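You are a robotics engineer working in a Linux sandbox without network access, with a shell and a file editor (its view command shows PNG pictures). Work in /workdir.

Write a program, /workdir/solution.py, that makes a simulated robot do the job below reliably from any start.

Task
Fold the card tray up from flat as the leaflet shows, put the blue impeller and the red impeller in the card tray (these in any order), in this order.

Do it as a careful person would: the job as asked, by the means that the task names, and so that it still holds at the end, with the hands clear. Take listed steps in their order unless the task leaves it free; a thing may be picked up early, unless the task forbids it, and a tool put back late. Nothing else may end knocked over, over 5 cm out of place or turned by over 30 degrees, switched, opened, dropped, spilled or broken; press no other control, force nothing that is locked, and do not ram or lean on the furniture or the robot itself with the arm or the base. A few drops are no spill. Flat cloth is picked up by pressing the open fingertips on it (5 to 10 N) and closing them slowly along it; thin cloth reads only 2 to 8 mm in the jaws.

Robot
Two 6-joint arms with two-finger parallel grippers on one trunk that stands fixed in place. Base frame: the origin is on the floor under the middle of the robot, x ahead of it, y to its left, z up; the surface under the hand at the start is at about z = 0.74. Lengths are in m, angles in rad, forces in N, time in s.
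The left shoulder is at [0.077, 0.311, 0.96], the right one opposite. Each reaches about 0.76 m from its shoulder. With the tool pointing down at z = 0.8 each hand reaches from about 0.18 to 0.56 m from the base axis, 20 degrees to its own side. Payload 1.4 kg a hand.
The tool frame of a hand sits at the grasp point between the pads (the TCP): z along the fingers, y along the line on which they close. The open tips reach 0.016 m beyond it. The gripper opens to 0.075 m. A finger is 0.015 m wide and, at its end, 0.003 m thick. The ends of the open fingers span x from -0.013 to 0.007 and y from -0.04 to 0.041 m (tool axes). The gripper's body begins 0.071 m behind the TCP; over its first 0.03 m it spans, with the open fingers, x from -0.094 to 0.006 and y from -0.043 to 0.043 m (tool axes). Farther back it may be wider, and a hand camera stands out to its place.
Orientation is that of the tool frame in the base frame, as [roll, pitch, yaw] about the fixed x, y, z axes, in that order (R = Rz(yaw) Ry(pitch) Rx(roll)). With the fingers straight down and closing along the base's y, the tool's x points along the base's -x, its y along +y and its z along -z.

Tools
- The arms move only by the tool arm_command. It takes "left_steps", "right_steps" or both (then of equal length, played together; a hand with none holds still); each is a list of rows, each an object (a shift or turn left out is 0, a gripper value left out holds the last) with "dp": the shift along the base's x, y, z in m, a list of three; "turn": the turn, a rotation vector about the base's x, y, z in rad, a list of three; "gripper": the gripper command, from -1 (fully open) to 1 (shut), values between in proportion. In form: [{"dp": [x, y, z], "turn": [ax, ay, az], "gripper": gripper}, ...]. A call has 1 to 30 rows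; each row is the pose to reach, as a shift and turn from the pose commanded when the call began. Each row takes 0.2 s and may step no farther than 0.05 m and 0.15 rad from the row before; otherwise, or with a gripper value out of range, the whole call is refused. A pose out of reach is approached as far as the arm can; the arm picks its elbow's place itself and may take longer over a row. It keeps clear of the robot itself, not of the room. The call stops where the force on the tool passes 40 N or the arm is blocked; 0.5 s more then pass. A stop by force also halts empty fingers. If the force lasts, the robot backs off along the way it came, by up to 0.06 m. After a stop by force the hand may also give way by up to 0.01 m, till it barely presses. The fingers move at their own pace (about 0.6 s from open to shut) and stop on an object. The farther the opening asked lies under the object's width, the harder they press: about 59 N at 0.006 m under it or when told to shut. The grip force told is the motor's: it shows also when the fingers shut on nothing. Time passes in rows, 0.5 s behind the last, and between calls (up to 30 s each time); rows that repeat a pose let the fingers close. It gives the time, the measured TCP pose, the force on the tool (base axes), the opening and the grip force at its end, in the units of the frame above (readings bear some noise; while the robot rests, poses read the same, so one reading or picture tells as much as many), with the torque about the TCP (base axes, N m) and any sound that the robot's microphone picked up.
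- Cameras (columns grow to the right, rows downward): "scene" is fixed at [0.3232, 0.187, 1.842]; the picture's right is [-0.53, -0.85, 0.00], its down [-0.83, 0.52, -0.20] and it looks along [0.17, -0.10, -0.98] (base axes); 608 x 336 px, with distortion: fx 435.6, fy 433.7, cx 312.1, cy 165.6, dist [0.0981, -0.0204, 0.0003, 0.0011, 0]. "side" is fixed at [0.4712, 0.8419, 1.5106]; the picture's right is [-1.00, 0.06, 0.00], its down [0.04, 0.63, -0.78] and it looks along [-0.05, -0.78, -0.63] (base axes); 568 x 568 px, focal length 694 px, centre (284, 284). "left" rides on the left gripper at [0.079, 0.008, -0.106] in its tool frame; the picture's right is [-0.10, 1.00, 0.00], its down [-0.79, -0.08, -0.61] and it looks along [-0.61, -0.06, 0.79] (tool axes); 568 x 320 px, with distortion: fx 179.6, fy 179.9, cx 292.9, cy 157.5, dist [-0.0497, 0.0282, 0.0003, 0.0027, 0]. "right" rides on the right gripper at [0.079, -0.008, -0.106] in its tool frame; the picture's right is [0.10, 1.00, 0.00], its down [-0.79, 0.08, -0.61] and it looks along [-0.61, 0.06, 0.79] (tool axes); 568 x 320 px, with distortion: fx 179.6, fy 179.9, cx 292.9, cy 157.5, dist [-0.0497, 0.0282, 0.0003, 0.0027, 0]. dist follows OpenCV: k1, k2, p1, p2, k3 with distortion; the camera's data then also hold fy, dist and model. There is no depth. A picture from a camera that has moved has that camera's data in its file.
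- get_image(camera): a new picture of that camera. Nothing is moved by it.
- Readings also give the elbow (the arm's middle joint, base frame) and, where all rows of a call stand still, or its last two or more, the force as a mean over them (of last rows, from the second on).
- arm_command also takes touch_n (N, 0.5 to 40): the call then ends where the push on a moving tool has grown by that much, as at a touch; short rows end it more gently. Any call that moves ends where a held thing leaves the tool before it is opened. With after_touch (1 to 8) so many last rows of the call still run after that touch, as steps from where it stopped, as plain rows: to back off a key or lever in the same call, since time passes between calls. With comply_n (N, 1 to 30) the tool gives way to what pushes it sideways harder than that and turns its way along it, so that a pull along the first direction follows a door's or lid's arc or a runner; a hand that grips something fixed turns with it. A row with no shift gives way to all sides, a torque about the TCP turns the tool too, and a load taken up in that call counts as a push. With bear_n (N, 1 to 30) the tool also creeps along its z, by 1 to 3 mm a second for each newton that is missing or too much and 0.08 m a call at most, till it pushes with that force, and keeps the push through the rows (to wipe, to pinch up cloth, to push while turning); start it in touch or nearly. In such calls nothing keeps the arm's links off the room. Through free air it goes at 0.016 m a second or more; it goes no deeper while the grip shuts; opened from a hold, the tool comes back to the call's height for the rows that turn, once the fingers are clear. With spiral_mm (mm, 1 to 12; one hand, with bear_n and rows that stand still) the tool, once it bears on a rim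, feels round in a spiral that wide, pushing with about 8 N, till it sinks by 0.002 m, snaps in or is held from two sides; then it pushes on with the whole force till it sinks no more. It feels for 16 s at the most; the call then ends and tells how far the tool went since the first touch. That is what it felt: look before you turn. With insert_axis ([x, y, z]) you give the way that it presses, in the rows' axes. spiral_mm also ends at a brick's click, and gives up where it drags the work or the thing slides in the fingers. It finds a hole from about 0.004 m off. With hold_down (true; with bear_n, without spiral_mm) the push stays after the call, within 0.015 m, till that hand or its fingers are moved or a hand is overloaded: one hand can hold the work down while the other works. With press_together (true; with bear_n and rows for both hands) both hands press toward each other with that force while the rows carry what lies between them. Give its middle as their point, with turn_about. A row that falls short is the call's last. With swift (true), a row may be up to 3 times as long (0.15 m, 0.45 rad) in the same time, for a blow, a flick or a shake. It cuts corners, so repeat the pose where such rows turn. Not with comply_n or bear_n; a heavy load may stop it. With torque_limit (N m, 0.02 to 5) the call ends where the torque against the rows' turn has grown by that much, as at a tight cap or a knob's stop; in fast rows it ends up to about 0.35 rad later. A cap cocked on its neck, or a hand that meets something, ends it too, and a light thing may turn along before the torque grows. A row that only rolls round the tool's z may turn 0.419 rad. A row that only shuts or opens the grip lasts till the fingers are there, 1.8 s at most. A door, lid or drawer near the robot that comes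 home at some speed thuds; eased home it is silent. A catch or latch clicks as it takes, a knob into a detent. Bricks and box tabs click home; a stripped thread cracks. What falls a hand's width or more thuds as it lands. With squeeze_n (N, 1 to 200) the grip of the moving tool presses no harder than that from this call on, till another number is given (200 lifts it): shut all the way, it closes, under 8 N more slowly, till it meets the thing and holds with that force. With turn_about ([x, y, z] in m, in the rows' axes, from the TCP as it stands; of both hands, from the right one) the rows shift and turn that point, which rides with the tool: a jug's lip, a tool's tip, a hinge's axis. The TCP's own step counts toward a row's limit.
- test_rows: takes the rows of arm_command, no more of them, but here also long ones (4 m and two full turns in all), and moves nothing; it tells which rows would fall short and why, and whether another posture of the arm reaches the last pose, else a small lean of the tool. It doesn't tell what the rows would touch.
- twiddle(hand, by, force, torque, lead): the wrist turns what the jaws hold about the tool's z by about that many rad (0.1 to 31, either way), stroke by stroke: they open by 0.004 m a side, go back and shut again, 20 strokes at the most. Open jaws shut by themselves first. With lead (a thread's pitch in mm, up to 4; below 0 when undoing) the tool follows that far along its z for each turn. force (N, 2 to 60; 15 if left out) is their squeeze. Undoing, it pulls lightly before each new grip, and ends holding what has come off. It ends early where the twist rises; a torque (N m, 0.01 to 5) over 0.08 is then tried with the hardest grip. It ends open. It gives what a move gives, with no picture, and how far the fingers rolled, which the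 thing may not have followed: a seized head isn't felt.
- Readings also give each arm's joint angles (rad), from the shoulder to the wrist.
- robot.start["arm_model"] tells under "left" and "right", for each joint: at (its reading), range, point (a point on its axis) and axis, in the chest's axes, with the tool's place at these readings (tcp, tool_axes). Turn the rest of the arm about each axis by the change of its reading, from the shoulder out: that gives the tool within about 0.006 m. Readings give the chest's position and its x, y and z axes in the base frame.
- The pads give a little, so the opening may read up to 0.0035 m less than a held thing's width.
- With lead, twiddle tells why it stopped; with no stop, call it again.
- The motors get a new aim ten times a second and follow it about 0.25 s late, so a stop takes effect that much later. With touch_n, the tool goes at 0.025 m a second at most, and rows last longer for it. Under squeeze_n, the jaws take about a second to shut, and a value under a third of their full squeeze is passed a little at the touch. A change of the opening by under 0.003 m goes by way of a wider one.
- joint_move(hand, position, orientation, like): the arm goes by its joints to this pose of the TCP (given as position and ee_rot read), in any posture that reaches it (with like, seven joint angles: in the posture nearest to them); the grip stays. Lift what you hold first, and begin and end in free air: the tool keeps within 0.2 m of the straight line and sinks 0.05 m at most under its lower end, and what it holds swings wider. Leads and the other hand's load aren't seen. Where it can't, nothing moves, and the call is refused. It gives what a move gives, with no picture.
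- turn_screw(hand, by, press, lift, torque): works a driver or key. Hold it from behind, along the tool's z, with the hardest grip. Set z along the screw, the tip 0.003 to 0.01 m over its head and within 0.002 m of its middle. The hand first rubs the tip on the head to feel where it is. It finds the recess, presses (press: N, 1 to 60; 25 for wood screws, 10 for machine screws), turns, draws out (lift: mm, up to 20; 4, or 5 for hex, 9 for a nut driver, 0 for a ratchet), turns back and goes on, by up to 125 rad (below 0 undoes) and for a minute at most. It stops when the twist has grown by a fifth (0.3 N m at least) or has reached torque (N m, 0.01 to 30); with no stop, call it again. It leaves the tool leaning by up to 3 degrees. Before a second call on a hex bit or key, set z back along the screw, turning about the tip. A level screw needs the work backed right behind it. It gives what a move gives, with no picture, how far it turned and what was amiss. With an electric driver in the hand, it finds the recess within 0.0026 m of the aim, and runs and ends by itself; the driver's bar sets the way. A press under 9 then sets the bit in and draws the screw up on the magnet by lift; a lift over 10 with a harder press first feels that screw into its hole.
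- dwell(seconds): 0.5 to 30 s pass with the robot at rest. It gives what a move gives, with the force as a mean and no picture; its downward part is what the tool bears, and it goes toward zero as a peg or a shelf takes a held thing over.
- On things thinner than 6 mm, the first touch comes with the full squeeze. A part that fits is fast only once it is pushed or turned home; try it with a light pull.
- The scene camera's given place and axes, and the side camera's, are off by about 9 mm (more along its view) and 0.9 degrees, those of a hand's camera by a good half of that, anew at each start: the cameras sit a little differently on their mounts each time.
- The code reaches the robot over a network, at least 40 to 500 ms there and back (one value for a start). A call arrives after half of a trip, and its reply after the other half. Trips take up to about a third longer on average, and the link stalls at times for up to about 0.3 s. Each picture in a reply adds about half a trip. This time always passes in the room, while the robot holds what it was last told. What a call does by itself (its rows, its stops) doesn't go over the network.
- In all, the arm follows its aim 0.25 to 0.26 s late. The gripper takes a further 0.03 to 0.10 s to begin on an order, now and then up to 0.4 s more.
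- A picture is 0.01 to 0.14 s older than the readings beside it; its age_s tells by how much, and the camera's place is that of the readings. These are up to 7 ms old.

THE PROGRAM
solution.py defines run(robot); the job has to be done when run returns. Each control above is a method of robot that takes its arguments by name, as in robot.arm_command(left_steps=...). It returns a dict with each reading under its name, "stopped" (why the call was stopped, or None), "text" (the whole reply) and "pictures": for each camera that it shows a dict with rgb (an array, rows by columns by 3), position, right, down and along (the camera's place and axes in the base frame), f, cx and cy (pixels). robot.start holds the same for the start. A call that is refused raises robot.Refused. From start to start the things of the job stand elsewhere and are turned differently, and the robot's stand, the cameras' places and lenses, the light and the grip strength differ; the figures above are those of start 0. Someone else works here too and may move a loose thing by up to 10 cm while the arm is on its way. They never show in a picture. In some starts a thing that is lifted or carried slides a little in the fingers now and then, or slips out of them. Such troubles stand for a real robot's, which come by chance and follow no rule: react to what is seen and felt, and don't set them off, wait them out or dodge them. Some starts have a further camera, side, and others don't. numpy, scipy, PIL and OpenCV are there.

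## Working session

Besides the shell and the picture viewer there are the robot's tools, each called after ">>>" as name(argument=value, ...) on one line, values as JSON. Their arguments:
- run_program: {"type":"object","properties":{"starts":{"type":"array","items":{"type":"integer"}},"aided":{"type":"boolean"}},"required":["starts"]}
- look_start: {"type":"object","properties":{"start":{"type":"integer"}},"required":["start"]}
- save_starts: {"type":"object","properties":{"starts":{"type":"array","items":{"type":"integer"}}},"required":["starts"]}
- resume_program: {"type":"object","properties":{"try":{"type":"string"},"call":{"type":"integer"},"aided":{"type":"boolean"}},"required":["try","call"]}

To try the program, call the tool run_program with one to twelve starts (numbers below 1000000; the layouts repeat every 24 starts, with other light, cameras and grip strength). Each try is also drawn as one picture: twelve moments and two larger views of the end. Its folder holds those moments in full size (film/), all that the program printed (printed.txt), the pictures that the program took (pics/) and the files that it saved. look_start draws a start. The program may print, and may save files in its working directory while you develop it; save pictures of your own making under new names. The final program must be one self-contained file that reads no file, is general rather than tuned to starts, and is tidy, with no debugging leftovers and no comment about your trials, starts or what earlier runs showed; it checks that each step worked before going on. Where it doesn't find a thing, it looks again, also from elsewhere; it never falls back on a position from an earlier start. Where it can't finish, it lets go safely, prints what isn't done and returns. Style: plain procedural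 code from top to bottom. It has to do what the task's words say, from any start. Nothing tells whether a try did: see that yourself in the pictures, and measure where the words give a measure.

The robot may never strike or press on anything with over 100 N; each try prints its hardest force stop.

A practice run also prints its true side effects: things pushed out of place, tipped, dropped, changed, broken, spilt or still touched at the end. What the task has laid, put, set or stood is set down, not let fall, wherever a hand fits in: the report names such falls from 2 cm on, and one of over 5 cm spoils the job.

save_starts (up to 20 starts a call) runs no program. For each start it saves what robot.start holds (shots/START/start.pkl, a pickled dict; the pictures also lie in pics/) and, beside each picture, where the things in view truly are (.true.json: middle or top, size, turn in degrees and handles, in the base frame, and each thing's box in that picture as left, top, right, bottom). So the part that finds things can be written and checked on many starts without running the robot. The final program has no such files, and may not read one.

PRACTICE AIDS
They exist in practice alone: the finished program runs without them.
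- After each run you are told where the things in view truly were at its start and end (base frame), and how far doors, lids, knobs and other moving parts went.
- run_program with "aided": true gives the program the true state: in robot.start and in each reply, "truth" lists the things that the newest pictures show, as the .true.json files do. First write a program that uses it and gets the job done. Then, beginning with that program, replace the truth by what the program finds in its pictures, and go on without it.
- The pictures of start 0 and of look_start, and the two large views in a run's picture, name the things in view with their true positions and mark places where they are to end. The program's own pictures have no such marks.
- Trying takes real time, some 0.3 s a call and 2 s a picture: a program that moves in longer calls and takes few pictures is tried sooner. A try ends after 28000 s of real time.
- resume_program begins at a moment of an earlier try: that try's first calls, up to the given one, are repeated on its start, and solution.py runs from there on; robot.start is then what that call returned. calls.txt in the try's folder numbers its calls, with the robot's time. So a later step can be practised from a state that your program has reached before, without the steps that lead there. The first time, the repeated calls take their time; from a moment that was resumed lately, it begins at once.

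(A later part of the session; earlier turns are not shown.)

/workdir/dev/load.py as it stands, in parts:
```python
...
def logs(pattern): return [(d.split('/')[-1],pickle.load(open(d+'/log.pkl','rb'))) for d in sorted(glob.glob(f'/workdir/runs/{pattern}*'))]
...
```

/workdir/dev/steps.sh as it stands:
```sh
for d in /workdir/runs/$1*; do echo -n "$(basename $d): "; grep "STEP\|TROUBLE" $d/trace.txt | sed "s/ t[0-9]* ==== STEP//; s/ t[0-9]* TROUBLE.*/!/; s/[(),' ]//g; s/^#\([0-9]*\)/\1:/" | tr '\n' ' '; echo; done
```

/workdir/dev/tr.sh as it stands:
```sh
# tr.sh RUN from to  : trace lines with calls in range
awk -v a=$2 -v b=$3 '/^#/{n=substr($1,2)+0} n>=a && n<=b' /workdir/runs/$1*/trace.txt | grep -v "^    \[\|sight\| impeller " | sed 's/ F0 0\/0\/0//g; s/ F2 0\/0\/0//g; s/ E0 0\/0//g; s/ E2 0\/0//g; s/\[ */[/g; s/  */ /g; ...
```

>>> run_program(starts=[21,22,23,24,25,36,14,15,18,43,44,27], aided=true)

```text
start 21: the program ran to its end; ended at 652 s after 356 calls; force stops 0; side effects: none; picture: runs/059_start21/film.png
truly, at the start (base frame, m): card tray middle [0.496, 0.022, 0.741], turned -147.0 degrees; blue impeller middle [0.317, -0.255, 0.763], turned -8.0 degrees; card tray inside top [0.498, 0.019, 0.743], turned -147.0 degrees; red impeller middle [0.621, 0.252, 0.763], turned 114.0 degrees; card tray right inner wall middle [0.335, -0.083, 0.741], turned to 0.0 degrees (shut 90.0, open 0.0); card tray right wall top middle [0.362, -0.065, 0.741], turned to 0.0 degrees (shut 90.0, open 0.0); card tray right outer wall middle [0.389, -0.047, 0.741], turned to 0.0 degrees (shut 90.0, open 0.0); card tray right front ear middle [0.345, 0.03, 0.741], turned to 0.0 degrees (shut 90.0, open 0.0); card tray right back ear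 middle [0.442, -0.119, 0.741], turned to 0.0 degrees (shut 90.0, open 0.0); card tray front wall middle [0.446, 0.098, 0.741], turned to 0.0 degrees (shut 90.0, open 0.0); card tray back wall middle [0.546, -0.054, 0.741], turned to 0.0 degrees (shut 90.0, open 0.0); card tray left outer wall middle [0.603, 0.092, 0.741], turned to 0.0 degrees (shut 90.0, open 0.0); card tray left front ear middle [0.55, 0.164, 0.741], turned to 0.0 degrees (shut 90.0, open 0.0); card tray left back ear middle [0.647, 0.014, 0.741], turned to 0.0 degrees (shut 90.0, open 0.0); leaflet middle [0.704, -0.213, 0.873], turned -137.0 degrees; card tray left wall top middle [0.63, 0.11, 0.741], turned to 0.0 degrees (shut 90.0, open 0.0)
truly, at the end (base frame, m): card tray middle [0.398, 0.018, 0.741], turned -90.0 degrees; blue impeller middle [0.394, -0.023, 0.766], turned -8.0 degrees; card tray inside top [0.402, 0.018, 0.743], turned -90.0 degrees; red impeller middle [0.397, 0.056, 0.766], turned 115.0 degrees; card tray left wall top middle [0.398, 0.113, 0.8], turned to 80.3 degrees (shut 90.0, open 0.0); card tray left outer wall middle [0.398, 0.116, 0.771], turned to 89.6 degrees (shut 90.0, open 0.0)
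truly, parts that move: card tray right inner wall turns from 90 (shut) to 0 (open) degrees: 0 at the start, -0.1 to 121.6 on the way, 100.1 at the end; card tray right wall top turns from 90 (shut) to 0 (open) degrees: 0 at the start, 0 to 99.1 on the way, 80.1 at the end; card tray right outer wall turns from 90 (shut) to 0 (open) degrees: 0 at the start, 0 to 90.5 on the way, 89.6 at the end; card tray right front ear turns from 90 (shut) to 0 (open) degrees: 0 at the start, 0 to 151.9 on the way, 89.5 at the end; card tray right back ear turns from 90 (shut) to 0 (open) degrees: 0 at the start, -24.7 to 153.9 on the way, 89.5 at the end; card tray front wall turns from 90 (shut) to 0 (open) degrees: 0 at the start, 0 to 128.8 on the way, 88.5 at the end; card tray back wall turns from 90 (shut) to 0 (open) degrees: 0 at the start, 0 to 147.2 on the way, 85.8 at the end; card tray left outer wall turns from 90 (shut) to 0 (open) degrees: 0 at the start, 0 to 90.5 on the way, 89.6 at the end
t 651 11 {('wall', 3): 3, ('prise', 3): 2, ('wall', 1): 7, ('prise', 1): 6}

start 22: the program ran to its end; ended at 709 s after 368 calls; force stops 0; side effects: none; picture: runs/059_start22/film.png
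truly, at the start (base frame, m): card tray middle [0.47, -0.105, 0.741], turned 24.0 degrees; blue impeller middle [0.432, -0.331, 0.763], turned -133.0 degrees; card tray inside top [0.468, -0.101, 0.743], turned 24.0 degrees; red impeller middle [0.638, 0.167, 0.763], turned -35.0 degrees; card tray left front ear middle [0.394, -0.236, 0.741], turned to 0.0 degrees (shut 90.0, open 0.0); card tray left inner wall middle [0.295, -0.182, 0.741], turned to 0.0 degrees (shut 90.0, open 0.0)
truly, at the end (base frame, m): card tray middle [0.359, -0.07, 0.741], turned 88.0 degrees; blue impeller middle [0.349, -0.109, 0.766], turned -133.0 degrees; card tray inside top [0.355, -0.07, 0.743], turned 88.0 degrees; red impeller middle [0.366, -0.023, 0.766], turned -33.0 degrees; card tray left wall top middle [0.356, -0.165, 0.8], turned to 81.5 degrees (shut 90.0, open 0.0); card tray left outer wall middle [0.356, -0.169, 0.771], turned to 89.6 degrees (shut 90.0, open 0.0); card tray left inner wall middle [0.356, -0.162, 0.772], turned to 97.7 degrees (shut 90.0, open 0.0)
truly, parts that move: card tray left front ear turns from 90 (shut) to 0 (open) degrees: 0 at the start, -24.5 to 154.8 on the way, 89.5 at the end; card tray left inner wall turns from 90 (shut) to 0 (open) degrees: 0 at the start, -0.1 to 121 on the way, 97.7 at the end; card tray back wall turns from 90 (shut) to 0 (open) degrees: 0 at the start, 0 to 128.6 on the way, 89.4 at the end; card tray left back ear turns from 90 (shut) to 0 (open) degrees: 0 at the start, 0 to 156.2 on the way, 89.5 at the end; card tray left outer wall turns from 90 (shut) to 0 (open) degrees: 0 at the start, -1.9 to 90.5 on the way, 89.6 at the end; card tray right back ear turns from 90 (shut) to 0 (open) degrees: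 0 at the start, 0 to 156.9 on the way, 89.5 at the end; card tray left wall top turns from 90 (shut) to 0 (open) degrees: 0 at the start, 0 to 99.1 on the way, 81.5 at the end; card tray right outer wall turns from 90 (shut) to 0 (open) degrees: 0 at the start, 0 to 90.5 on the way, 89.6 at the end
t 707 11 {('wall', 3): 8, ('prise', 3): 7, ('wall', 1): 5, ('prise', 1): 4}

start 23: the program ran to its end; ended at 620 s after 396 calls; force stops 0; side effects: none; picture: runs/059_start23/film.png
truly, at the start (base frame, m): card tray middle [0.466, 0.061, 0.741], turned -166.0 degrees; blue impeller middle [0.566, -0.395, 0.763], turned -88.0 degrees; card tray inside top [0.467, 0.057, 0.743], turned -166.0 degrees; red impeller middle [0.68, 0.333, 0.763], turned -51.0 degrees
truly, at the end (base frame, m): card tray middle [0.368, -0.009, 0.741], turned -88.0 degrees; blue impeller middle [0.364, -0.046, 0.766], turned -88.0 degrees; card tray inside top [0.372, -0.008, 0.743], turned -88.0 degrees; red impeller middle [0.364, 0.032, 0.766], turned -51.0 degrees; card tray right wall top middle [0.371, -0.104, 0.8], turned to 81.4 degrees (shut 90.0, open 0.0); card tray right front ear middle [0.336, -0.105, 0.77], turned to 89.5 degrees (shut 90.0, open 0.0)
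truly, parts that move: card tray right front ear turns from 90 (shut) to 0 (open) degrees: 0 at the start, 0 to 156.4 on the way, 89.5 at the end; card tray front wall turns from 90 (shut) to 0 (open) degrees: 0 at the start, 0 to 128.9 on the way, 87.9 at the end; card tray right outer wall turns from 90 (shut) to 0 (open) degrees: 0 at the start, 0 to 90.4 on the way, 89.5 at the end; card tray back wall turns from 90 (shut) to 0 (open) degrees: 0 at the start, 0 to 146.4 on the way, 86 at the end; card tray right wall top turns from 90 (shut) to 0 (open) degrees: 0 at the start, -0.1 to 97.5 on the way, 81.4 at the end; card tray right back ear turns from 90 (shut) to 0 (open) degrees: 0 at the start, -22.6 to 156.5 on the way, 89.5 at the end; card tray left front ear turns from 90 (shut) to 0 (open) degrees: 0 at the start, 0 to 156.1 on the way, 89.6 at the end; card tray left outer wall turns from 90 (shut) to 0 (open) degrees: 0 at the start, 0 to 90.5 on the way, 89.6 at the end
t 619 11 {('wall', 3): 6, ('prise', 3): 5, ('wall', 1): 6, ('prise', 1): 5, 'red': 2}

start 24: the program ran to its end; ended at 663 s after 352 calls; force stops 0; side effects: none; picture: runs/059_start24/film.png
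truly, at the start (base frame, m): card tray middle [0.408, 0.009, 0.741], turned -102.0 degrees; blue impeller middle [0.457, -0.286, 0.763], turned -54.0 degrees; card tray inside top [0.411, 0.009, 0.743], turned -102.0 degrees; red impeller middle [0.606, 0.317, 0.763], turned 163.0 degrees; card tray right inner wall middle [0.369, -0.178, 0.741], turned to 0.0 degrees (shut 90.0, open 0.0); card tray right wall top middle [0.376, -0.147, 0.741], turned to 0.0 degrees (shut 90.0, open 0.0); leaflet middle [0.642, -0.315, 0.873], turned -135.0 degrees; card tray right outer wall middle [0.382, -0.116, 0.741], turned to 0.0 degrees (shut 90.0, open 0.0); card tray left inner wall middle [0.446, 0.197, 0.741], turned to 0.0 degrees (shut 90.0, open 0.0); card tray right front ear middle [0.296, -0.093, 0.741], turned to 0.0 degrees (shut 90.0, open 0.0); card tray right back ear middle [0.471, -0.128, 0.741], turned to 0.0 degrees (shut 90.0, open 0.0); card tray left wall top middle [0.439, 0.166, 0.741], turned to 0.0 degrees (shut 90.0, open 0.0); card tray left front ear middle [0.345, 0.147, 0.741], turned to 0.0 degrees (shut 90.0, open 0.0)
truly, at the end (base frame, m): card tray middle [0.356, -0.013, 0.741], turned -88.0 degrees; blue impeller middle [0.354, -0.051, 0.766], turned -54.0 degrees; card tray inside top [0.36, -0.013, 0.743], turned -88.0 degrees; red impeller middle [0.35, 0.024, 0.766], turned 163.0 degrees; card tray right wall top middle [0.359, -0.108, 0.8], turned to 80.4 degrees (shut 90.0, open 0.0); card tray right front ear middle [0.323, -0.109, 0.77], turned to 89.5 degrees (shut 90.0, open 0.0); card tray right outer wall middle [0.359, -0.112, 0.771], turned to 89.6 degrees (shut 90.0, open 0.0); card tray right inner wall middle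 [0.358, -0.105, 0.772], turned to 98.8 degrees (shut 90.0, open 0.0)
truly, parts that move: card tray right inner wall turns from 90 (shut) to 0 (open) degrees: 0 at the start, -0.1 to 121.5 on the way, 98.8 at the end; card tray right wall top turns from 90 (shut) to 0 (open) degrees: 0 at the start, -0.1 to 99 on the way, 80.4 at the end; card tray right outer wall turns from 90 (shut) to 0 (open) degrees: 0 at the start, 0 to 90.5 on the way, 89.6 at the end; card tray left inner wall turns from 90 (shut) to 0 (open) degrees: 0 at the start, -0.1 to 120.8 on the way, 97.6 at the end; card tray right front ear turns from 90 (shut) to 0 (open) degrees: 0 at the start, 0 to 154.6 on the way, 89.5 at the end; card tray right back ear turns from 90 (shut) to 0 (open) degrees: 0 at the start, -31.6 to 155.2 on the way, 89.5 at the end; card tray left wall top turns from 90 (shut) to 0 (open) degrees: 0 at the start, -0.1 to 99.2 on the way, 81.6 at the end; card tray left front ear turns from 90 (shut) to 0 (open) degrees: 0 at the start, 0 to 157.6 on the way, 89.5 at the end
t 662 11 {('wall', 3): 7, ('prise', 1): 3, ('prise', 3): 2}

start 25: the program ran to its end; ended at 782 s after 396 calls; force stops 0; side effects: none; picture: runs/059_start25/film.png
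truly, at the start (base frame, m): card tray middle [0.511, 0.163, 0.741], turned -76.0 degrees; blue impeller middle [0.79, -0.288, 0.763], turned -27.0 degrees; card tray inside top [0.515, 0.164, 0.743], turned -76.0 degrees; red impeller middle [0.337, 0.317, 0.763], turned 174.0 degrees; card tray left front ear middle [0.395, 0.261, 0.741], turned to 0.0 degrees (shut 90.0, open 0.0); card tray right front ear middle [0.453, 0.023, 0.741], turned to 0.0 degrees (shut 90.0, open 0.0); card tray front wall middle [0.423, 0.142, 0.741], turned to 0.0 degrees (shut 90.0, open 0.0); card tray left outer wall middle [0.481, 0.287, 0.741], turned to 0.0 degrees (shut 90.0, open 0.0); card tray left wall top middle [0.473, 0.319, 0.741], turned to 0.0 degrees (shut 90.0, open 0.0); card tray left inner wall middle [0.465, 0.35, 0.741], turned to 0.0 degrees (shut 90.0, open 0.0); card tray right wall top middle [0.549, 0.008, 0.741], turned to 0.0 degrees (shut 90.0, open 0.0); card tray right outer wall middle [0.541, 0.039, 0.741], turned to 0.0 degrees (shut 90.0, open 0.0); card tray right inner wall middle [0.556, -0.023, 0.741], turned to 0.0 degrees (shut 90.0, open 0.0); card tray left back ear middle [0.569, 0.303, 0.741], turned to 0.0 degrees (shut 90.0, open 0.0); new disc middle [0.51, 0.44, 0.748], turned -82.0 degrees; card tray back wall middle [0.599, 0.185, 0.741], turned to 0.0 degrees (shut 90.0, open 0.0)
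truly, at the end (base frame, m): card tray middle [0.374, 0.085, 0.741], turned -98.0 degrees; blue impeller middle [0.369, 0.043, 0.766], turned -28.0 degrees; card tray inside top [0.377, 0.085, 0.743], turned -98.0 degrees; red impeller middle [0.377, 0.123, 0.766], turned 173.0 degrees; new disc middle [0.51, 0.44, 0.748], turned -82.0 degrees; card tray left wall top middle [0.386, 0.179, 0.8], turned to 80.4 degrees (shut 90.0, open 0.0); card tray left outer wall middle [0.386, 0.183, 0.771], turned to 89.6 degrees (shut 90.0, open 0.0); card tray left inner wall middle [0.386, 0.176, 0.772], turned to 98.8 degrees (shut 90.0, open 0.0); scrap tray middle [0.515, 0.61, 0.752], turned -90.0 degrees; card tray left back ear middle [0.422, 0.175, 0.771], turned to 89.5 degrees (shut 90.0, open 0.0); card tray front wall middle [0.312, 0.093, 0.771], turned to 89.5 degrees (shut 90.0, open 0.0)
truly, parts that move: card tray left front ear turns from 90 (shut) to 0 (open) degrees: 0 at the start, 0 to 161.8 on the way, 89.5 at the end; card tray right front ear turns from 90 (shut) to 0 (open) degrees: 0 at the start, 0 to 156.7 on the way, 89.5 at the end; card tray front wall turns from 90 (shut) to 0 (open) degrees: 0 at the start, 0 to 130.3 on the way, 89.5 at the end; card tray left outer wall turns from 90 (shut) to 0 (open) degrees: 0 at the start, 0 to 90.5 on the way, 89.6 at the end; card tray left wall top turns from 90 (shut) to 0 (open) degrees: 0 at the start, -0.1 to 99.5 on the way, 80.4 at the end; card tray left inner wall turns from 90 (shut) to 0 (open) degrees: 0 at the start, -0.1 to 121.1 on the way, 98.8 at the end; card tray right wall top turns from 90 (shut) to 0 (open) degrees: 0 at the start, 0 to 99.5 on the way, 80.5 at the end; card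 tray right outer wall turns from 90 (shut) to 0 (open) degrees: 0 at the start, 0 to 90.5 on the way, 89.6 at the end
t 781 11 {('wall', 3): 11, ('prise', 1): 5, ('slid', 3): 2, ('prise', 3): 2, 'blue': 2}

start 36: the program ran to its end; ended at 686 s after 345 calls; force stops 0; side effects: none; picture: runs/059_start36/film.png
truly, at the start (base frame, m): card tray middle [0.477, -0.06, 0.741], turned -78.0 degrees; blue impeller middle [0.53, -0.318, 0.763], turned -35.0 degrees; card tray inside top [0.481, -0.059, 0.743], turned -78.0 degrees; red impeller middle [0.344, 0.274, 0.763], turned 62.0 degrees; card tray left front ear middle [0.366, 0.042, 0.741], turned to 0.0 degrees (shut 90.0, open 0.0); card tray left inner wall middle [0.439, 0.128, 0.741], turned to 0.0 degrees (shut 90.0, open 0.0); card tray left wall top middle [0.445, 0.097, 0.741], turned to 0.0 degrees (shut 90.0, open 0.0); card tray left outer wall middle [0.452, 0.065, 0.741], turned to 0.0 degrees (shut 90.0, open 0.0); card tray front wall middle [0.389, -0.078, 0.741], turned to 0.0 degrees (shut 90.0, open 0.0); card tray left back ear middle [0.54, 0.078, 0.741], turned to 0.0 degrees (shut 90.0, open 0.0); card tray back wall middle [0.566, -0.042, 0.741], turned to 0.0 degrees (shut 90.0, open 0.0); new disc middle [0.51, 0.34, 0.748], turned -82.0 degrees; card tray right front ear middle [0.415, -0.197, 0.741], turned to 0.0 degrees (shut 90.0, open 0.0); card tray right outer wall middle [0.503, -0.185, 0.741], turned to 0.0 degrees (shut 90.0, open 0.0); card tray right wall top middle [0.509, -0.216, 0.741], turned to 0.0 degrees (shut 90.0, open 0.0); card tray right back ear middle [0.589, -0.162, 0.741], turned to 0.0 degrees (shut 90.0, open 0.0)
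truly, at the end (base frame, m): card tray middle [0.391, 0.006, 0.741], turned -88.0 degrees; blue impeller middle [0.393, -0.037, 0.766], turned -35.0 degrees; card tray inside top [0.395, 0.006, 0.743], turned -88.0 degrees; red impeller middle [0.393, 0.041, 0.766], turned 62.0 degrees; scrap tray middle [0.515, 0.51, 0.752], turned -90.0 degrees; new disc middle [0.51, 0.34, 0.748], turned -82.0 degrees; card tray left wall top middle [0.388, 0.101, 0.8], turned to 80.5 degrees (shut 90.0, open 0.0)
truly, parts that move: card tray left front ear turns from 90 (shut) to 0 (open) degrees: 0 at the start, 0 to 156.8 on the way, 89.5 at the end; card tray left inner wall turns from 90 (shut) to 0 (open) degrees: 0 at the start, -0.1 to 121.1 on the way, 98.7 at the end; card tray left wall top turns from 90 (shut) to 0 (open) degrees: 0 at the start, -0.1 to 99.2 on the way, 80.5 at the end; card tray left outer wall turns from 90 (shut) to 0 (open) degrees: 0 at the start, 0 to 90.5 on the way, 89.6 at the end; card tray front wall turns from 90 (shut) to 0 (open) degrees: 0 at the start, 0 to 129.7 on the way, 88.3 at the end; card tray left back ear turns from 90 (shut) to 0 (open) degrees: 0 at the start, -27.8 to 157.4 on the way, 89.5 at the end; card tray back wall turns from 90 (shut) to 0 (open) degrees: 0 at the start, 0 to 148.5 on the way, 85.8 at the end; card tray right front ear turns from 90 (shut) to 0 (open) degrees: 0 at the start, 0 to 158.8 on the way, 89.5 at the end
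t 684 11 {('wall', 3): 6, ('prise', 1): 2, ('prise', 3): 2}

start 14: the program ran to its end; ended at 564 s after 349 calls; force stops 0; side effects: none; picture: runs/059_start14/film.png
truly, at the start (base frame, m): card tray middle [0.482, 0.01, 0.741], turned -131.0 degrees; blue impeller middle [0.483, -0.455, 0.763], turned 60.0 degrees; card tray inside top [0.485, 0.007, 0.743], turned -131.0 degrees; red impeller middle [0.744, 0.315, 0.763], turned 53.0 degrees; card tray left front ear middle [0.494, 0.161, 0.741], turned to 0.0 degrees (shut 90.0, open 0.0)
truly, at the end (base frame, m): card tray middle [0.367, 0.01, 0.741], turned -99.0 degrees; blue impeller middle [0.357, -0.03, 0.766], turned 60.0 degrees; card tray inside top [0.371, 0.009, 0.743], turned -99.0 degrees; red impeller middle [0.372, 0.049, 0.766], turned 54.0 degrees; card tray left wall top middle [0.381, 0.104, 0.8], turned to 80.4 degrees (shut 90.0, open 0.0); card tray left outer wall middle [0.382, 0.107, 0.771], turned to 89.6 degrees (shut 90.0, open 0.0)
truly, parts that move: card tray left front ear turns from 90 (shut) to 0 (open) degrees: 0 at the start, 0 to 154.8 on the way, 89.5 at the end; card tray front wall turns from 90 (shut) to 0 (open) degrees: 0 at the start, 0 to 128.2 on the way, 88.5 at the end; card tray right front ear turns from 90 (shut) to 0 (open) degrees: 0 at the start, 0 to 155.9 on the way, 89.5 at the end; card tray right outer wall turns from 90 (shut) to 0 (open) degrees: 0 at the start, 0 to 90.5 on the way, 89.6 at the end; card tray left outer wall turns from 90 (shut) to 0 (open) degrees: 0 at the start, 0 to 90.5 on the way, 89.6 at the end; card tray back wall turns from 90 (shut) to 0 (open) degrees: 0 at the start,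 0 to 148.6 on the way, 85.7 at the end; card tray right wall top turns from 90 (shut) to 0 (open) degrees: 0 at the start, 0 to 99.2 on the way, 79 at the end; card tray left wall top turns from 90 (shut) to 0 (open) degrees: 0 at the start, 0 to 97.6 on the way, 80.4 at the end
t 564 11 {('wall', 3): 3, ('prise', 3): 2, ('wall', 1): 5, ('prise', 1): 4, 'red': 2}

start 15: the program ran to its end; ended at 597 s after 331 calls; force stops 0; side effects: none; picture: runs/059_start15/film.png
truly, at the start (base frame, m): card tray middle [0.442, -0.092, 0.741], turned -93.0 degrees; blue impeller middle [0.607, -0.235, 0.763], turned -73.0 degrees; card tray inside top [0.446, -0.092, 0.743], turned -93.0 degrees; red impeller middle [0.328, 0.302, 0.763], turned 150.0 degrees; card tray left front ear middle [0.359, 0.034, 0.741], turned to 0.0 degrees (shut 90.0, open 0.0); card tray right front ear middle [0.347, -0.21, 0.741], turned to 0.0 degrees (shut 90.0, open 0.0); card tray front wall middle [0.352, -0.088, 0.741], turned to 0.0 degrees (shut 90.0, open 0.0); card tray left wall top middle [0.45, 0.068, 0.741], turned to 0.0 degrees (shut 90.0, open 0.0); card tray left outer wall middle [0.448, 0.035, 0.741], turned to 0.0 degrees (shut 90.0, open 0.0); card tray left inner wall middle [0.451, 0.1, 0.741], turned to 0.0 degrees (shut 90.0, open 0.0); card tray right outer wall middle [0.436, -0.219, 0.741], turned to 0.0 degrees (shut 90.0, open 0.0); card tray right wall top middle [0.435, -0.252, 0.741], turned to 0.0 degrees (shut 90.0, open 0.0); card tray right inner wall middle [0.433, -0.283, 0.741], turned to 0.0 degrees (shut 90.0, open 0.0); card tray left back ear middle [0.537, 0.026, 0.741], turned to 0.0 degrees (shut 90.0, open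 0.0); card tray right back ear middle [0.526, -0.218, 0.741], turned to 0.0 degrees (shut 90.0, open 0.0); card tray back wall middle [0.533, -0.096, 0.741], turned to 0.0 degrees (shut 90.0, open 0.0)
truly, at the end (base frame, m): card tray middle [0.379, -0.011, 0.741], turned -93.0 degrees; blue impeller middle [0.376, -0.05, 0.766], turned -73.0 degrees; card tray inside top [0.383, -0.011, 0.743], turned -93.0 degrees; red impeller middle [0.376, 0.025, 0.766], turned 150.0 degrees; new disc middle [0.51, 0.44, 0.748], turned -82.0 degrees; scrap tray middle [0.515, 0.61, 0.752], turned -90.0 degrees; card tray right wall top middle [0.374, -0.106, 0.8], turned to 80.0 degrees (shut 90.0, open 0.0)
truly, parts that move: card tray left front ear turns from 90 (shut) to 0 (open) degrees: 0 at the start, 0 to 155.6 on the way, 89.6 at the end; card tray right front ear turns from 90 (shut) to 0 (open) degrees: 0 at the start, 0 to 156.9 on the way, 89.5 at the end; card tray front wall turns from 90 (shut) to 0 (open) degrees: 0 at the start, 0 to 129.6 on the way, 87.9 at the end; card tray left wall top turns from 90 (shut) to 0 (open) degrees: 0 at the start, -0.1 to 97.4 on the way, 80.3 at the end; card tray left outer wall turns from 90 (shut) to 0 (open) degrees: 0 at the start, 0 to 90.5 on the way, 89.6 at the end; card tray left inner wall turns from 90 (shut) to 0 (open) degrees: 0 at the start, -0.1 to 121.2 on the way, 98.9 at the end; card tray right outer wall turns from 90 (shut) to 0 (open) degrees: 0 at the start, -1.5 to 90.5 on the way, 89.6 at the end; card tray right wall top turns from 90 (shut) to 0 (open) degrees: 0 at the start, -0.1 to 98 on the way, 80 at the end
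t 597 11 {('wall', 3): 8, ('prise', 1): 3, ('slid', 3): 2, ('prise', 3): 2}

start 18: the program ran to its end; ended at 675 s after 347 calls; force stops 0; side effects: none; picture: runs/059_start18/film.png
truly, at the start (base frame, m): card tray middle [0.465, -0.081, 0.741], turned -101.0 degrees; blue impeller middle [0.463, -0.419, 0.763], turned 83.0 degrees; card tray inside top [0.469, -0.082, 0.743], turned -101.0 degrees; red impeller middle [0.602, 0.221, 0.763], turned -93.0 degrees; card tray right inner wall middle [0.427, -0.269, 0.741], turned to 0.0 degrees (shut 90.0, open 0.0); card tray right wall top middle [0.434, -0.237, 0.741], turned to 0.0 degrees (shut 90.0, open 0.0); card tray right front ear middle [0.354, -0.183, 0.741], turned to 0.0 degrees (shut 90.0, open 0.0); card tray left inner wall middle [0.503, 0.107, 0.741], turned to 0.0 degrees (shut 90.0, open 0.0); card tray right outer wall middle [0.44, -0.206, 0.741], turned to 0.0 degrees (shut 90.0, open 0.0); card tray left front ear middle [0.402, 0.057, 0.741], turned to 0.0 degrees (shut 90.0, open 0.0)
truly, at the end (base frame, m): card tray middle [0.366, -0.015, 0.741], turned -88.0 degrees; blue impeller middle [0.364, -0.054, 0.766], turned 76.0 degrees; card tray inside top [0.37, -0.014, 0.743], turned -88.0 degrees; red impeller middle [0.36, 0.025, 0.766], turned -92.0 degrees; card tray right wall top middle [0.369, -0.11, 0.8], turned to 80.6 degrees (shut 90.0, open 0.0); card tray right front ear middle [0.334, -0.111, 0.771], turned to 89.5 degrees (shut 90.0, open 0.0); card tray right outer wall middle [0.37, -0.113, 0.771], turned to 89.6 degrees (shut 90.0, open 0.0); card tray right inner wall middle [0.369, -0.106, 0.772], turned to 98.6 degrees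 (shut 90.0, open 0.0)
truly, parts that move: card tray right inner wall turns from 90 (shut) to 0 (open) degrees: 0 at the start, 0 to 120.5 on the way, 98.6 at the end; card tray right wall top turns from 90 (shut) to 0 (open) degrees: 0 at the start, 0 to 97.7 on the way, 80.6 at the end; card tray right front ear turns from 90 (shut) to 0 (open) degrees: 0 at the start, 0 to 158.3 on the way, 89.5 at the end; card tray left inner wall turns from 90 (shut) to 0 (open) degrees: 0 at the start, 0 to 120.5 on the way, 99 at the end; card tray right outer wall turns from 90 (shut) to 0 (open) degrees: 0 at the start, -2.2 to 90.4 on the way, 89.6 at the end; card tray left front ear turns from 90 (shut) to 0 (open) degrees: 0 at the start, 0 to 155.2 on the way, 89.5 at the end; card tray front wall turns from 90 (shut) to 0 (open) degrees: 0 at the start, 0 to 129.2 on the way, 86.8 at the end; card tray left outer wall turns from 90 (shut) to 0 (open) degrees: 0 at the start, 0 to 90.4 on the way, 89.6 at the end
t 674 11 {('wall', 3): 7, ('prise', 1): 3, ('prise', 3): 2, 'blue': 3}

start 43: the program ran to its end; ended at 615 s after 340 calls; force stops 0; side effects: none; picture: runs/059_start43/film.png
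truly, at the start (base frame, m): card tray middle [0.402, -0.048, 0.741], turned 16.0 degrees; blue impeller middle [0.248, -0.28, 0.763], turned -23.0 degrees; card tray inside top [0.401, -0.044, 0.743], turned 16.0 degrees; red impeller middle [0.642, 0.224, 0.763], turned 149.0 degrees; card tray left front ear middle [0.31, -0.168, 0.741], turned to 0.0 degrees (shut 90.0, open 0.0); card tray left wall top middle [0.249, -0.093, 0.741], turned to 0.0 degrees (shut 90.0, open 0.0); card tray left inner wall middle [0.219, -0.102, 0.741], turned to 0.0 degrees (shut 90.0, open 0.0); card tray left outer wall middle [0.28, -0.084, 0.741], turned to 0.0 degrees (shut 90.0, open 0.0); card tray front wall middle [0.428, -0.135, 0.741], turned to 0.0 degrees (shut 90.0, open 0.0); card tray left back ear middle [0.26, 0.003, 0.741], turned to 0.0 degrees (shut 90.0, open 0.0); card tray back wall middle [0.377, 0.039, 0.741], turned to 0.0 degrees (shut 90.0, open 0.0); card tray right front ear middle [0.545, -0.099, 0.741], turned to 0.0 degrees (shut 90.0, open 0.0); card tray right outer wall middle [0.525, -0.012, 0.741], turned to 0.0 degrees (shut 90.0, open 0.0); card tray right wall top middle [0.556, -0.002, 0.741], turned to 0.0 degrees (shut 90.0, open 0.0); card tray right back ear middle [0.494, 0.072, 0.741], turned to 0.0 degrees (shut 90.0, open 0.0); leaflet middle [0.683, -0.223, 0.873], turned -125.0 degrees
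truly, at the end (base frame, m): card tray middle [0.37, -0.019, 0.741], turned 93.0 degrees; blue impeller middle [0.37, -0.061, 0.766], turned -23.0 degrees; card tray inside top [0.366, -0.019, 0.743], turned 93.0 degrees; red impeller middle [0.361, 0.018, 0.766], turned 149.0 degrees; card tray left wall top middle [0.375, -0.114, 0.8], turned to 80.6 degrees (shut 90.0, open 0.0); card tray left outer wall middle [0.376, -0.117, 0.771], turned to 89.6 degrees (shut 90.0, open 0.0); card tray left inner wall middle [0.375, -0.11, 0.772], turned to 98.6 degrees (shut 90.0, open 0.0)
truly, parts that move: card tray left front ear turns from 90 (shut) to 0 (open) degrees: 0 at the start, -23.3 to 157.8 on the way, 89.5 at the end; card tray left wall top turns from 90 (shut) to 0 (open) degrees: 0 at the start, -0.1 to 99.4 on the way, 80.6 at the end; card tray left inner wall turns from 90 (shut) to 0 (open) degrees: 0 at the start, -0.1 to 120.6 on the way, 98.6 at the end; card tray left outer wall turns from 90 (shut) to 0 (open) degrees: 0 at the start, -0.3 to 90.5 on the way, 89.6 at the end; card tray front wall turns from 90 (shut) to 0 (open) degrees: 0 at the start, 0 to 146.6 on the way, 86 at the end; card tray left back ear turns from 90 (shut) to 0 (open) degrees: 0 at the start, 0 to 158.2 on the way, 89.5 at the end; card tray back wall turns from 90 (shut) to 0 (open) degrees: 0 at the start, 0 to 128.9 on the way, 87.8 at the end; card tray right front ear turns from 90 (shut) to 0 (open) degrees: 0 at the start, -23.3 to 154.8 on the way, 89.5 at the end
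t 614 11 {('wall', 3): 3, ('prise', 3): 2, ('wall', 1): 7, ('prise', 1): 6}

start 44: the program ran to its end; ended at 613 s after 333 calls; force stops 0; side effects: none; picture: runs/059_start44/film.png
truly, at the start (base frame, m): card tray middle [0.482, 0.004, 0.741], turned 34.0 degrees; blue impeller middle [0.47, -0.384, 0.763], turned -75.0 degrees; card tray inside top [0.48, 0.007, 0.743], turned 34.0 degrees; red impeller middle [0.655, 0.271, 0.763], turned -131.0 degrees; card tray left inner wall middle [0.323, -0.103, 0.741], turned to 0.0 degrees (shut 90.0, open 0.0); card tray left wall top middle [0.349, -0.085, 0.741], turned to 0.0 degrees (shut 90.0, open 0.0); card tray left outer wall middle [0.376, -0.067, 0.741], turned to 0.0 degrees (shut 90.0, open 0.0); card tray left front ear middle [0.43, -0.138, 0.741], turned to 0.0 degrees (shut 90.0, open 0.0); card tray left back ear middle [0.331, 0.01, 0.741], turned to 0.0 degrees (shut 90.0, open 0.0); card tray front wall middle [0.533, -0.072, 0.741], turned to 0.0 degrees (shut 90.0, open 0.0); card tray back wall middle [0.432, 0.079, 0.741], turned to 0.0 degrees (shut 90.0, open 0.0)
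truly, at the end (base frame, m): card tray middle [0.383, 0.001, 0.741], turned 83.0 degrees; blue impeller middle [0.375, -0.036, 0.766], turned -75.0 degrees; card tray inside top [0.379, 0.002, 0.743], turned 83.0 degrees; red impeller middle [0.379, 0.038, 0.766], turned -131.0 degrees; card tray left wall top middle [0.371, -0.094, 0.8], turned to 80.9 degrees (shut 90.0, open 0.0)
truly, parts that move: card tray left inner wall turns from 90 (shut) to 0 (open) degrees: 0 at the start, 0 to 121 on the way, 98.3 at the end; card tray left wall top turns from 90 (shut) to 0 (open) degrees: 0 at the start, 0 to 99.2 on the way, 80.9 at the end; card tray left outer wall turns from 90 (shut) to 0 (open) degrees: 0 at the start, 0 to 90.5 on the way, 89.6 at the end; card tray left front ear turns from 90 (shut) to 0 (open) degrees: 0 at the start, -25.7 to 156.8 on the way, 89.5 at the end; card tray left back ear turns from 90 (shut) to 0 (open) degrees: 0 at the start, 0 to 156.8 on the way, 89.5 at the end; card tray front wall turns from 90 (shut) to 0 (open) degrees: 0 at the start, 0 to 147.5 on the way, 85.8 at the end; card tray back wall turns from 90 (shut) to 0 (open) degrees: 0 at the start, 0 to 128.8 on the way, 88 at the end; card tray right back ear turns from 90 (shut) to 0 (open) degrees: 0 at the start, 0 to 155.7 on the way, 89.5 at the end
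t 612 11 {('wall', 3): 3, ('prise', 3): 2, ('wall', 1): 6, ('prise', 1): 5}

start 27: the program ran to its end; ended at 628 s after 342 calls; force stops 0; side effects: none; picture: runs/059_start27/film.png
truly, at the start (base frame, m): card tray middle [0.434, -0.007, 0.741], turned 45.0 degrees; blue impeller middle [0.337, -0.393, 0.763], turned -112.0 degrees; card tray inside top [0.431, -0.004, 0.743], turned 45.0 degrees; red impeller middle [0.66, 0.321, 0.763], turned 128.0 degrees; card tray left front ear middle [0.411, -0.157, 0.741], turned to 0.0 degrees (shut 90.0, open 0.0); card tray left wall top middle [0.321, -0.121, 0.741], turned to 0.0 degrees (shut 90.0, open 0.0); card tray left inner wall middle [0.299, -0.143, 0.741], turned to 0.0 degrees (shut 90.0, open 0.0); card tray left outer wall middle [0.344, -0.098, 0.741], turned to 0.0 degrees (shut 90.0, open 0.0); card tray left back ear middle [0.284, -0.031, 0.741], turned to 0.0 degrees (shut 90.0, open 0.0); card tray front wall middle [0.498, -0.071, 0.741], turned to 0.0 degrees (shut 90.0, open 0.0); card tray back wall middle [0.369, 0.057, 0.741], turned to 0.0 degrees (shut 90.0, open 0.0); leaflet middle [0.646, -0.318, 0.873], turned -135.0 degrees; card tray right front ear middle [0.583, 0.017, 0.741], turned to 0.0 degrees (shut 90.0, open 0.0); card tray right outer wall middle [0.523, 0.084, 0.741], turned to 0.0 degrees (shut 90.0, open 0.0); card tray right back ear middle [0.456, 0.143, 0.741], turned to 0.0 degrees (shut 90.0, open 0.0); card tray right wall top middle [0.546, 0.107, 0.741], turned to 0.0 degrees (shut 90.0, open 0.0)
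truly, at the end (base frame, m): card tray middle [0.374, 0.005, 0.741], turned 83.0 degrees; blue impeller middle [0.369, -0.032, 0.766], turned -112.0 degrees; card tray inside top [0.37, 0.005, 0.743], turned 83.0 degrees; red impeller middle [0.374, 0.041, 0.766], turned 128.0 degrees; card tray right wall top middle [0.385, 0.099, 0.8], turned to 80.4 degrees (shut 90.0, open 0.0); card tray right outer wall middle [0.385, 0.103, 0.771], turned to 89.6 degrees (shut 90.0, open 0.0)
truly, parts that move: card tray left front ear turns from 90 (shut) to 0 (open) degrees: 0 at the start, -28 to 155.7 on the way, 89.5 at the end; card tray left wall top turns from 90 (shut) to 0 (open) degrees: 0 at the start, 0 to 99.3 on the way, 80.1 at the end; card tray left inner wall turns from 90 (shut) to 0 (open) degrees: 0 at the start, -0.1 to 121.1 on the way, 100.1 at the end; card tray left outer wall turns from 90 (shut) to 0 (open) degrees: 0 at the start, 0 to 90.5 on the way, 89.6 at the end; card tray left back ear turns from 90 (shut) to 0 (open) degrees: 0 at the start, 0 to 155.4 on the way, 89.5 at the end; card tray front wall turns from 90 (shut) to 0 (open) degrees: 0 at the start, 0 to 148.7 on the way, 85.9 at the end; card tray back wall turns from 90 (shut) to 0 (open) degrees: 0 at the start, 0 to 128.6 on the way, 88.7 at the end; card tray right front ear turns from 90 (shut) to 0 (open) degrees: 0 at the start, -28 to 155.8 on the way, 89.5 at the end
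t 627 11 {('wall', 3): 3, ('prise', 3): 2, ('wall', 1): 6, ('prise', 1): 5}
```

```bash
cd /workdir; bash dev/steps.sh 059 | cut -c1-260; grep -h "\*\*" runs/059*/trace.txt | sed 's/row [0-9]*/row/; s/left\|right/X/g' | cut -c1-110 | sort | uniq -c | sort -rn | head; bash dev/tr.sh 055_start20 340 356 120; bash dev/tr.sh 055_start20 380 392 120
```

```text
059_start14: 0:calibrated 56:wall3 69:wall3 78:wall3 95:wall1 108:wall1 117:wall1 126:wall1 135:wall1 148:ear23 170:ear21 194:ear03 218:ear01 242:end0 270:end2 303:blue 322:red 333:red 
059_start15: 0:calibrated 55:wall3 66:wall3 74:wall3 84:wall3 94:wall3 106:wall3 120:wall3 131:wall3 146:wall1 162:ear23 182:ear21 203:ear03 224:ear01 245:end0 270:end2 300:blue 317:red 
059_start18: 0:calibrated 49:wall3 62:wall3 71:wall3 80:wall3 92:wall3 106:wall3 116:wall3 133:wall1 151:ear23 174:ear21 198:ear03 222:ear01 246:end0 274:end2 304:blue 313:blue 315:blue 331:red 
059_start21: 0:calibrated 56:wall3 69:wall3 78:wall3 90:wall1 103:wall1 112:wall1 121:wall1 130:wall1 139:wall1 148:wall1 166:ear23 188:ear21 212:ear03 236:ear01 260:end0 288:end2 321:blue 340:red 
059_start22: 0:calibrated 49:wall3 62:wall3 71:wall3 80:wall3 89:wall3 98:wall3 107:wall3 116:wall3 128:wall1 141:wall1 150:wall1 159:wall1 168:wall1 181:ear23 203:ear21 227:ear03 251:ear01 275:end0 303:end2 333:blue 352:red 
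059_start23: 0:calibrated 56:wall3 70:wall3 80:wall3 90:wall3 100:wall3 110:wall3 129:wall1 142:wall1 151:wall1 160:wall1 170:wall1 179:wall1 197:ear23 220:ear21 244:ear03 268:ear01 292:end0 320:end2 350:blue 369:red 380:red 
059_start24: 0:calibrated 56:wall3 71:wall3 80:wall3 89:wall3 107:wall3 121:wall3 130:wall3 147:wall1 165:ear23 187:ear21 211:ear03 235:ear01 259:end0 278:end2 317:blue 336:red 
059_start25: 0:calibrated 44:wall3 57:wall3 66:wall3 75:wall3 84:wall3 93:wall3 104:wall3 120:wall3 134:wall3 144:wall3 160:wall3 177:wall1 195:ear23 217:ear21 241:ear03 265:ear01 289:end0 317:end2 350:blue 364:blue 380:red 
059_start27: 0:calibrated 56:wall3 69:wall3 78:wall3 90:wall1 103:wall1 112:wall1 121:wall1 130:wall1 139:wall1 152:ear23 174:ear21 198:ear03 222:ear01 246:end0 274:end2 307:blue 326:red 
059_start36: 0:calibrated 55:wall3 68:wall3 77:wall3 94:wall3 109:wall3 119:wall3 136:wall1 154:ear23 176:ear21 200:ear03 224:ear01 248:end0 280:end2 310:blue 329:red 
059_start43: 0:calibrated 56:wall3 69:wall3 78:wall3 91:wall1 104:wall1 113:wall1 122:wall1 131:wall1 140:wall1 149:wall1 162:ear23 184:ear21 208:ear03 232:ear01 256:end0 275:end2 305:blue 324:red 
059_start44: 0:calibrated 56:wall3 69:wall3 78:wall3 90:wall1 103:wall1 112:wall1 121:wall1 130:wall1 139:wall1 152:ear23 174:ear21 198:ear03 222:ear01 246:end0 268:end2 298:blue 317:red 
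     24    ** ['heard: click, click']
      8    ** ['stopped in row (X hand): the arm was blocked (hand on something outside); the commanded pose is now th
      6    ** ['stopped (X hand): the held thing X the tool; the commanded pose is now the measured one']
      5    ** ['stopped in row (X hand): the arm was blocked; the commanded pose is now the measured one']
      3    ** ['stopped in row (X hand): the held thing X the tool; the commanded pose is now the measured one']
#340 t567 r go to [-366 -142 92] err [1 1 -2] F [0 0 2] gap 74.7/0 @377,-3,83.0 W 88/86 E0 ?/? E2 90/90 F0 ?/?/? F2 90/8
#341 t568 r go to [-366 -142 68] err [2 0 -3] F [0 0 2] gap 74.7/0 @377,-3,83.0 W 88/86 E0 ?/? E2 90/90 F0 ?/?/? F2 90/8
#342 t568 close look blue (array([-0., 2., -0.]), np.float64(0.94))
#343 t570 r go to [-365 -141 42] err [1 2 -2] F [0 0 2] gap 49.7/0 @377,-3,83.0 W 88/86 E0 ?/? E2 90/90 F0 ?/?/? F2 90/8
#344 t573 settled [-1. 0. -3.] gap 10.5
#345 t574 r go to [-365 -141 126] err [2 4 -2] F [0 0 3] gap 10.5/59 @377,-3,83.0 W 88/86 E0 ?/? E2 90/90 F0 ?/?/? F2 90
#347 t574 LOOK q0.74 [0 -2 1] {} | true @377,-3,83.0 W 88/86 E0 ?/? E2 90/90 F0 ?/?/? F2 90/80/99
 ** ['stopped in row 9 (right hand): the held thing left the tool; the commanded pose is now the measured one']
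#349 t579 r set_down to [-36 0 127] err [-2 1 -1] F [0 0 1] gap 0.0/45 @377,-3,83.3 W 88/86 E0 ?/90 E2 90/90 F0 90/80/10
#351 t583 fly right @377,-3,83.0 W ?/? E0 ?/? E2 ?/? F0 ?/?/? F2 ?/80/?
#353 t583 LOOK q0.74 [0 -2 1] {} | true @377,-3,83.0 W ?/? E0 ?/? E2 ?/? F0 ?/?/? F2 ?/80/?
#353 t583 ==== STEP blue
#354 t585 fly right @377,-3,83.3 W 88/86 E0 ?/90 E2 90/90 F0 90/80/100 F2 90/80/99
#356 t586 r go to [-276 -94 92] err [0 0 0] F [0 0 0] gap 75.0/0 @377,-3,83.3 W 88/86 E0 ?/90 E2 90/90 F0 90/80/100 F2 9
#380 t618 close look red (array([23., -9., 1.]), np.float64(0.9))
#381 t620 l go to [296 -270 36] err [-1 2 -2] F [0 0 1] gap 50.0/0 @377,-3,83.0 W 88/86 E0 90/90 E2 ?/? F0 90/80/100 F2 
#382 t622 settled [5. -1. 5.] gap 10.5
#383 t624 l go to [296 -270 120] err [-1 -1 10] F [0 3 3] gap 11.4/0 @377,-3,83.0 W 88/86 E0 90/90 E2 ?/? F0 90/80/100 F
#385 t624 LOOK q0.73 [0 -2 1] {} | true @377,-3,83.0 W 88/86 E0 90/90 E2 ?/? F0 90/80/100 F2 ?/80/?
 ** ['stopped in row 2 (left hand): the held thing left the tool; the commanded pose is now the measured one']
#387 t629 l set_down to [36 0 127] err [6 9 -19] F [3 4 12] gap 0.0/44 @377,-3,83.3 W 88/86 E0 90/90 E2 90/90 F0 90/80/1
#390 t634 fly left @377,-3,83.0 W ?/? E0 ?/? E2 ?/? F0 ?/?/? F2 ?/80/?
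#392 t634 LOOK q0.73 [0 -2 1] {} | true @377,-3,83.0 W ?/? E0 ?/? E2 ?/? F0 ?/?/? F2 ?/80/?
#392 t634 ==== STEP red
```

View /workdir/runs/059_start25/film.png

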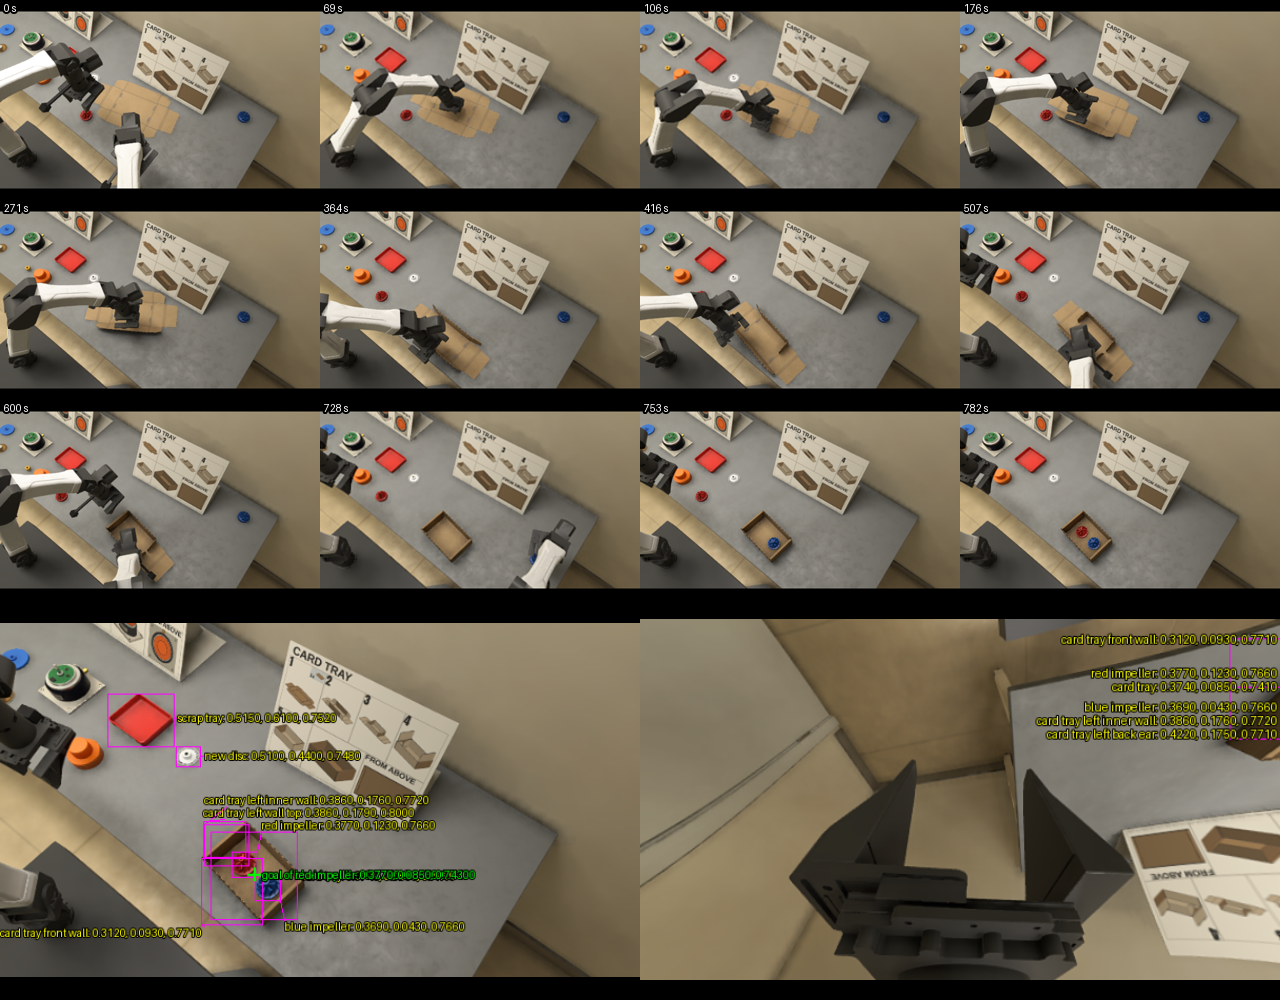

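```bash
cd /workdir/dev; cat > t_moves.py <<'EOF'
from load import *
for pat in sys.argv[1:]:
  for name,L in logs(pat):
    last={};out=[]
    for l in L['log']:
        for x in l['reply'].get('truth') or []:
            if x['name'] in('card tray','blue impeller','red impeller','new disc','scrap tray','leaflet') and 'centre' in x:
                c=np.array(x['centre']);n=x['name']
                gaps=[l['reply'].get(h+'_finger_gap') for h in('left','right')]
                if n in last and np.linalg.norm(c[:2]-last[n][0][:2])>0.025:
                    held=any(g is not None and 0.001<g<0.035 for ll in L['log'] if last[n][1]<=ll['call']<=l['call'] for g in [ll['reply'].get(h+'_finger_gap') for h in('left','right')])
                    if not held: out.append('%s #%d-%d %s'%(n,last[n][1],l['call'],np.round((c-last[n][0])*1000)))
                last[n]=(c,l['call'])
    print(name,'; '.join(out))
EOF
python3 t_moves.py 048 055 059 | cut -c1-200; cat load.py
```

```text
048_start0 
048_start1 
048_start2 
048_start3 
048_start4 
048_start5 
048_start6 
048_start7 
048_start8 
048_start9 
055_start10 
055_start11 
055_start12 
055_start13 
055_start14 blue impeller #314-315 [-40. -21.   0.]
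055_start15 
055_start16 
055_start17 
055_start18 red impeller #348-349 [ 25. -11.   0.]; red impeller #362-363 [32. -1.  0.]
055_start19 
055_start20 blue impeller #347-348 [-28.  95. -83.]
055_start9 
059_start14 
059_start15 
059_start18 blue impeller #309-310 [-31.  13.   0.]; blue impeller #310-311 [-44.  18.   0.]
059_start21 
059_start22 
059_start23 
059_start24 
059_start25 
059_start27 
059_start36 
059_start43 
059_start44 
import sys,glob,pickle,time,json;sys.path.insert(0,'/workdir/dev')
import numpy as np,cv2
from mock import *
np.set_printoptions(precision=3,suppress=True,linewidth=220)
def load(g,debug=False):
    src=''.join(open(f).read() for f in sorted(glob.glob('/workdir/src/[a-y]_*.py')))
    if 'def run' not in src: src+='def run(robot):pass\n'
    if debug: src+=open('/workdir/src/z_debug.py').read().split("traced('play'")[0]
    open('/tmp/all.py','w').write(src)
    exec(compile(src,'/tmp/all.py','exec'),g)
def runlog(n): return pickle.load(open(glob.glob(f'/workdir/runs/{int(n):03d}_*')[0]+'/log.pkl','rb'))
def logs(pattern): return [(d.split('/')[-1],pickle.load(open(d+'/log.pkl','rb'))) for d in sorted(glob.glob(f'/workdir/runs/{pattern}*'))]
def restore(g,L,l,final=False):
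    S=g['S'];S.clear();S.update(pickle.loads(pickle.dumps(l['S'])));S.update(L['maps'])
    if final:S['error']=L['S']['error']
    last=[x for x in L['log'] if x['call']<=l['call'] and x['name']!='get_image']
    g['note'](last[-1]['reply'] if last else L['start'])
def draw(g,v,tray,col=(0,255,0),im=None,k=1):
    if im is None: im=cv2.resize(v['rgb'][...,::-1],None,fx=k,fy=k,interpolation=cv2.INTER_CUBIC)
    i,flat,out,bare=g['contour'](v,tray);px=g['project'](v,g['rim_points'](tray,flat,g['RIM_PANEL'][i]));ok=g['sample'](v['free'],px)>0.5
    for p,b in zip(px[ok],bare[ok]):cv2.circle(im,tuple(int(x) for x in (p+0.5)*k),1 if b else 0,col,-1)
    return im
def sheet(T,cols,name='/workdir/v/a.png'):
    h=max(t.shape[0] for t in T);w=max(t.shape[1] for t in T);T=[cv2.copyMakeBorder(t,0,h-t.shape[0],0,w-t.shape[1],0) for t in T]
    while len(T)%cols:T.append(T[0]*0)
    cv2.imwrite(name,np.vstack([np.hstack(T[i:i+cols]) for i in range(0,len(T),cols)]))
```

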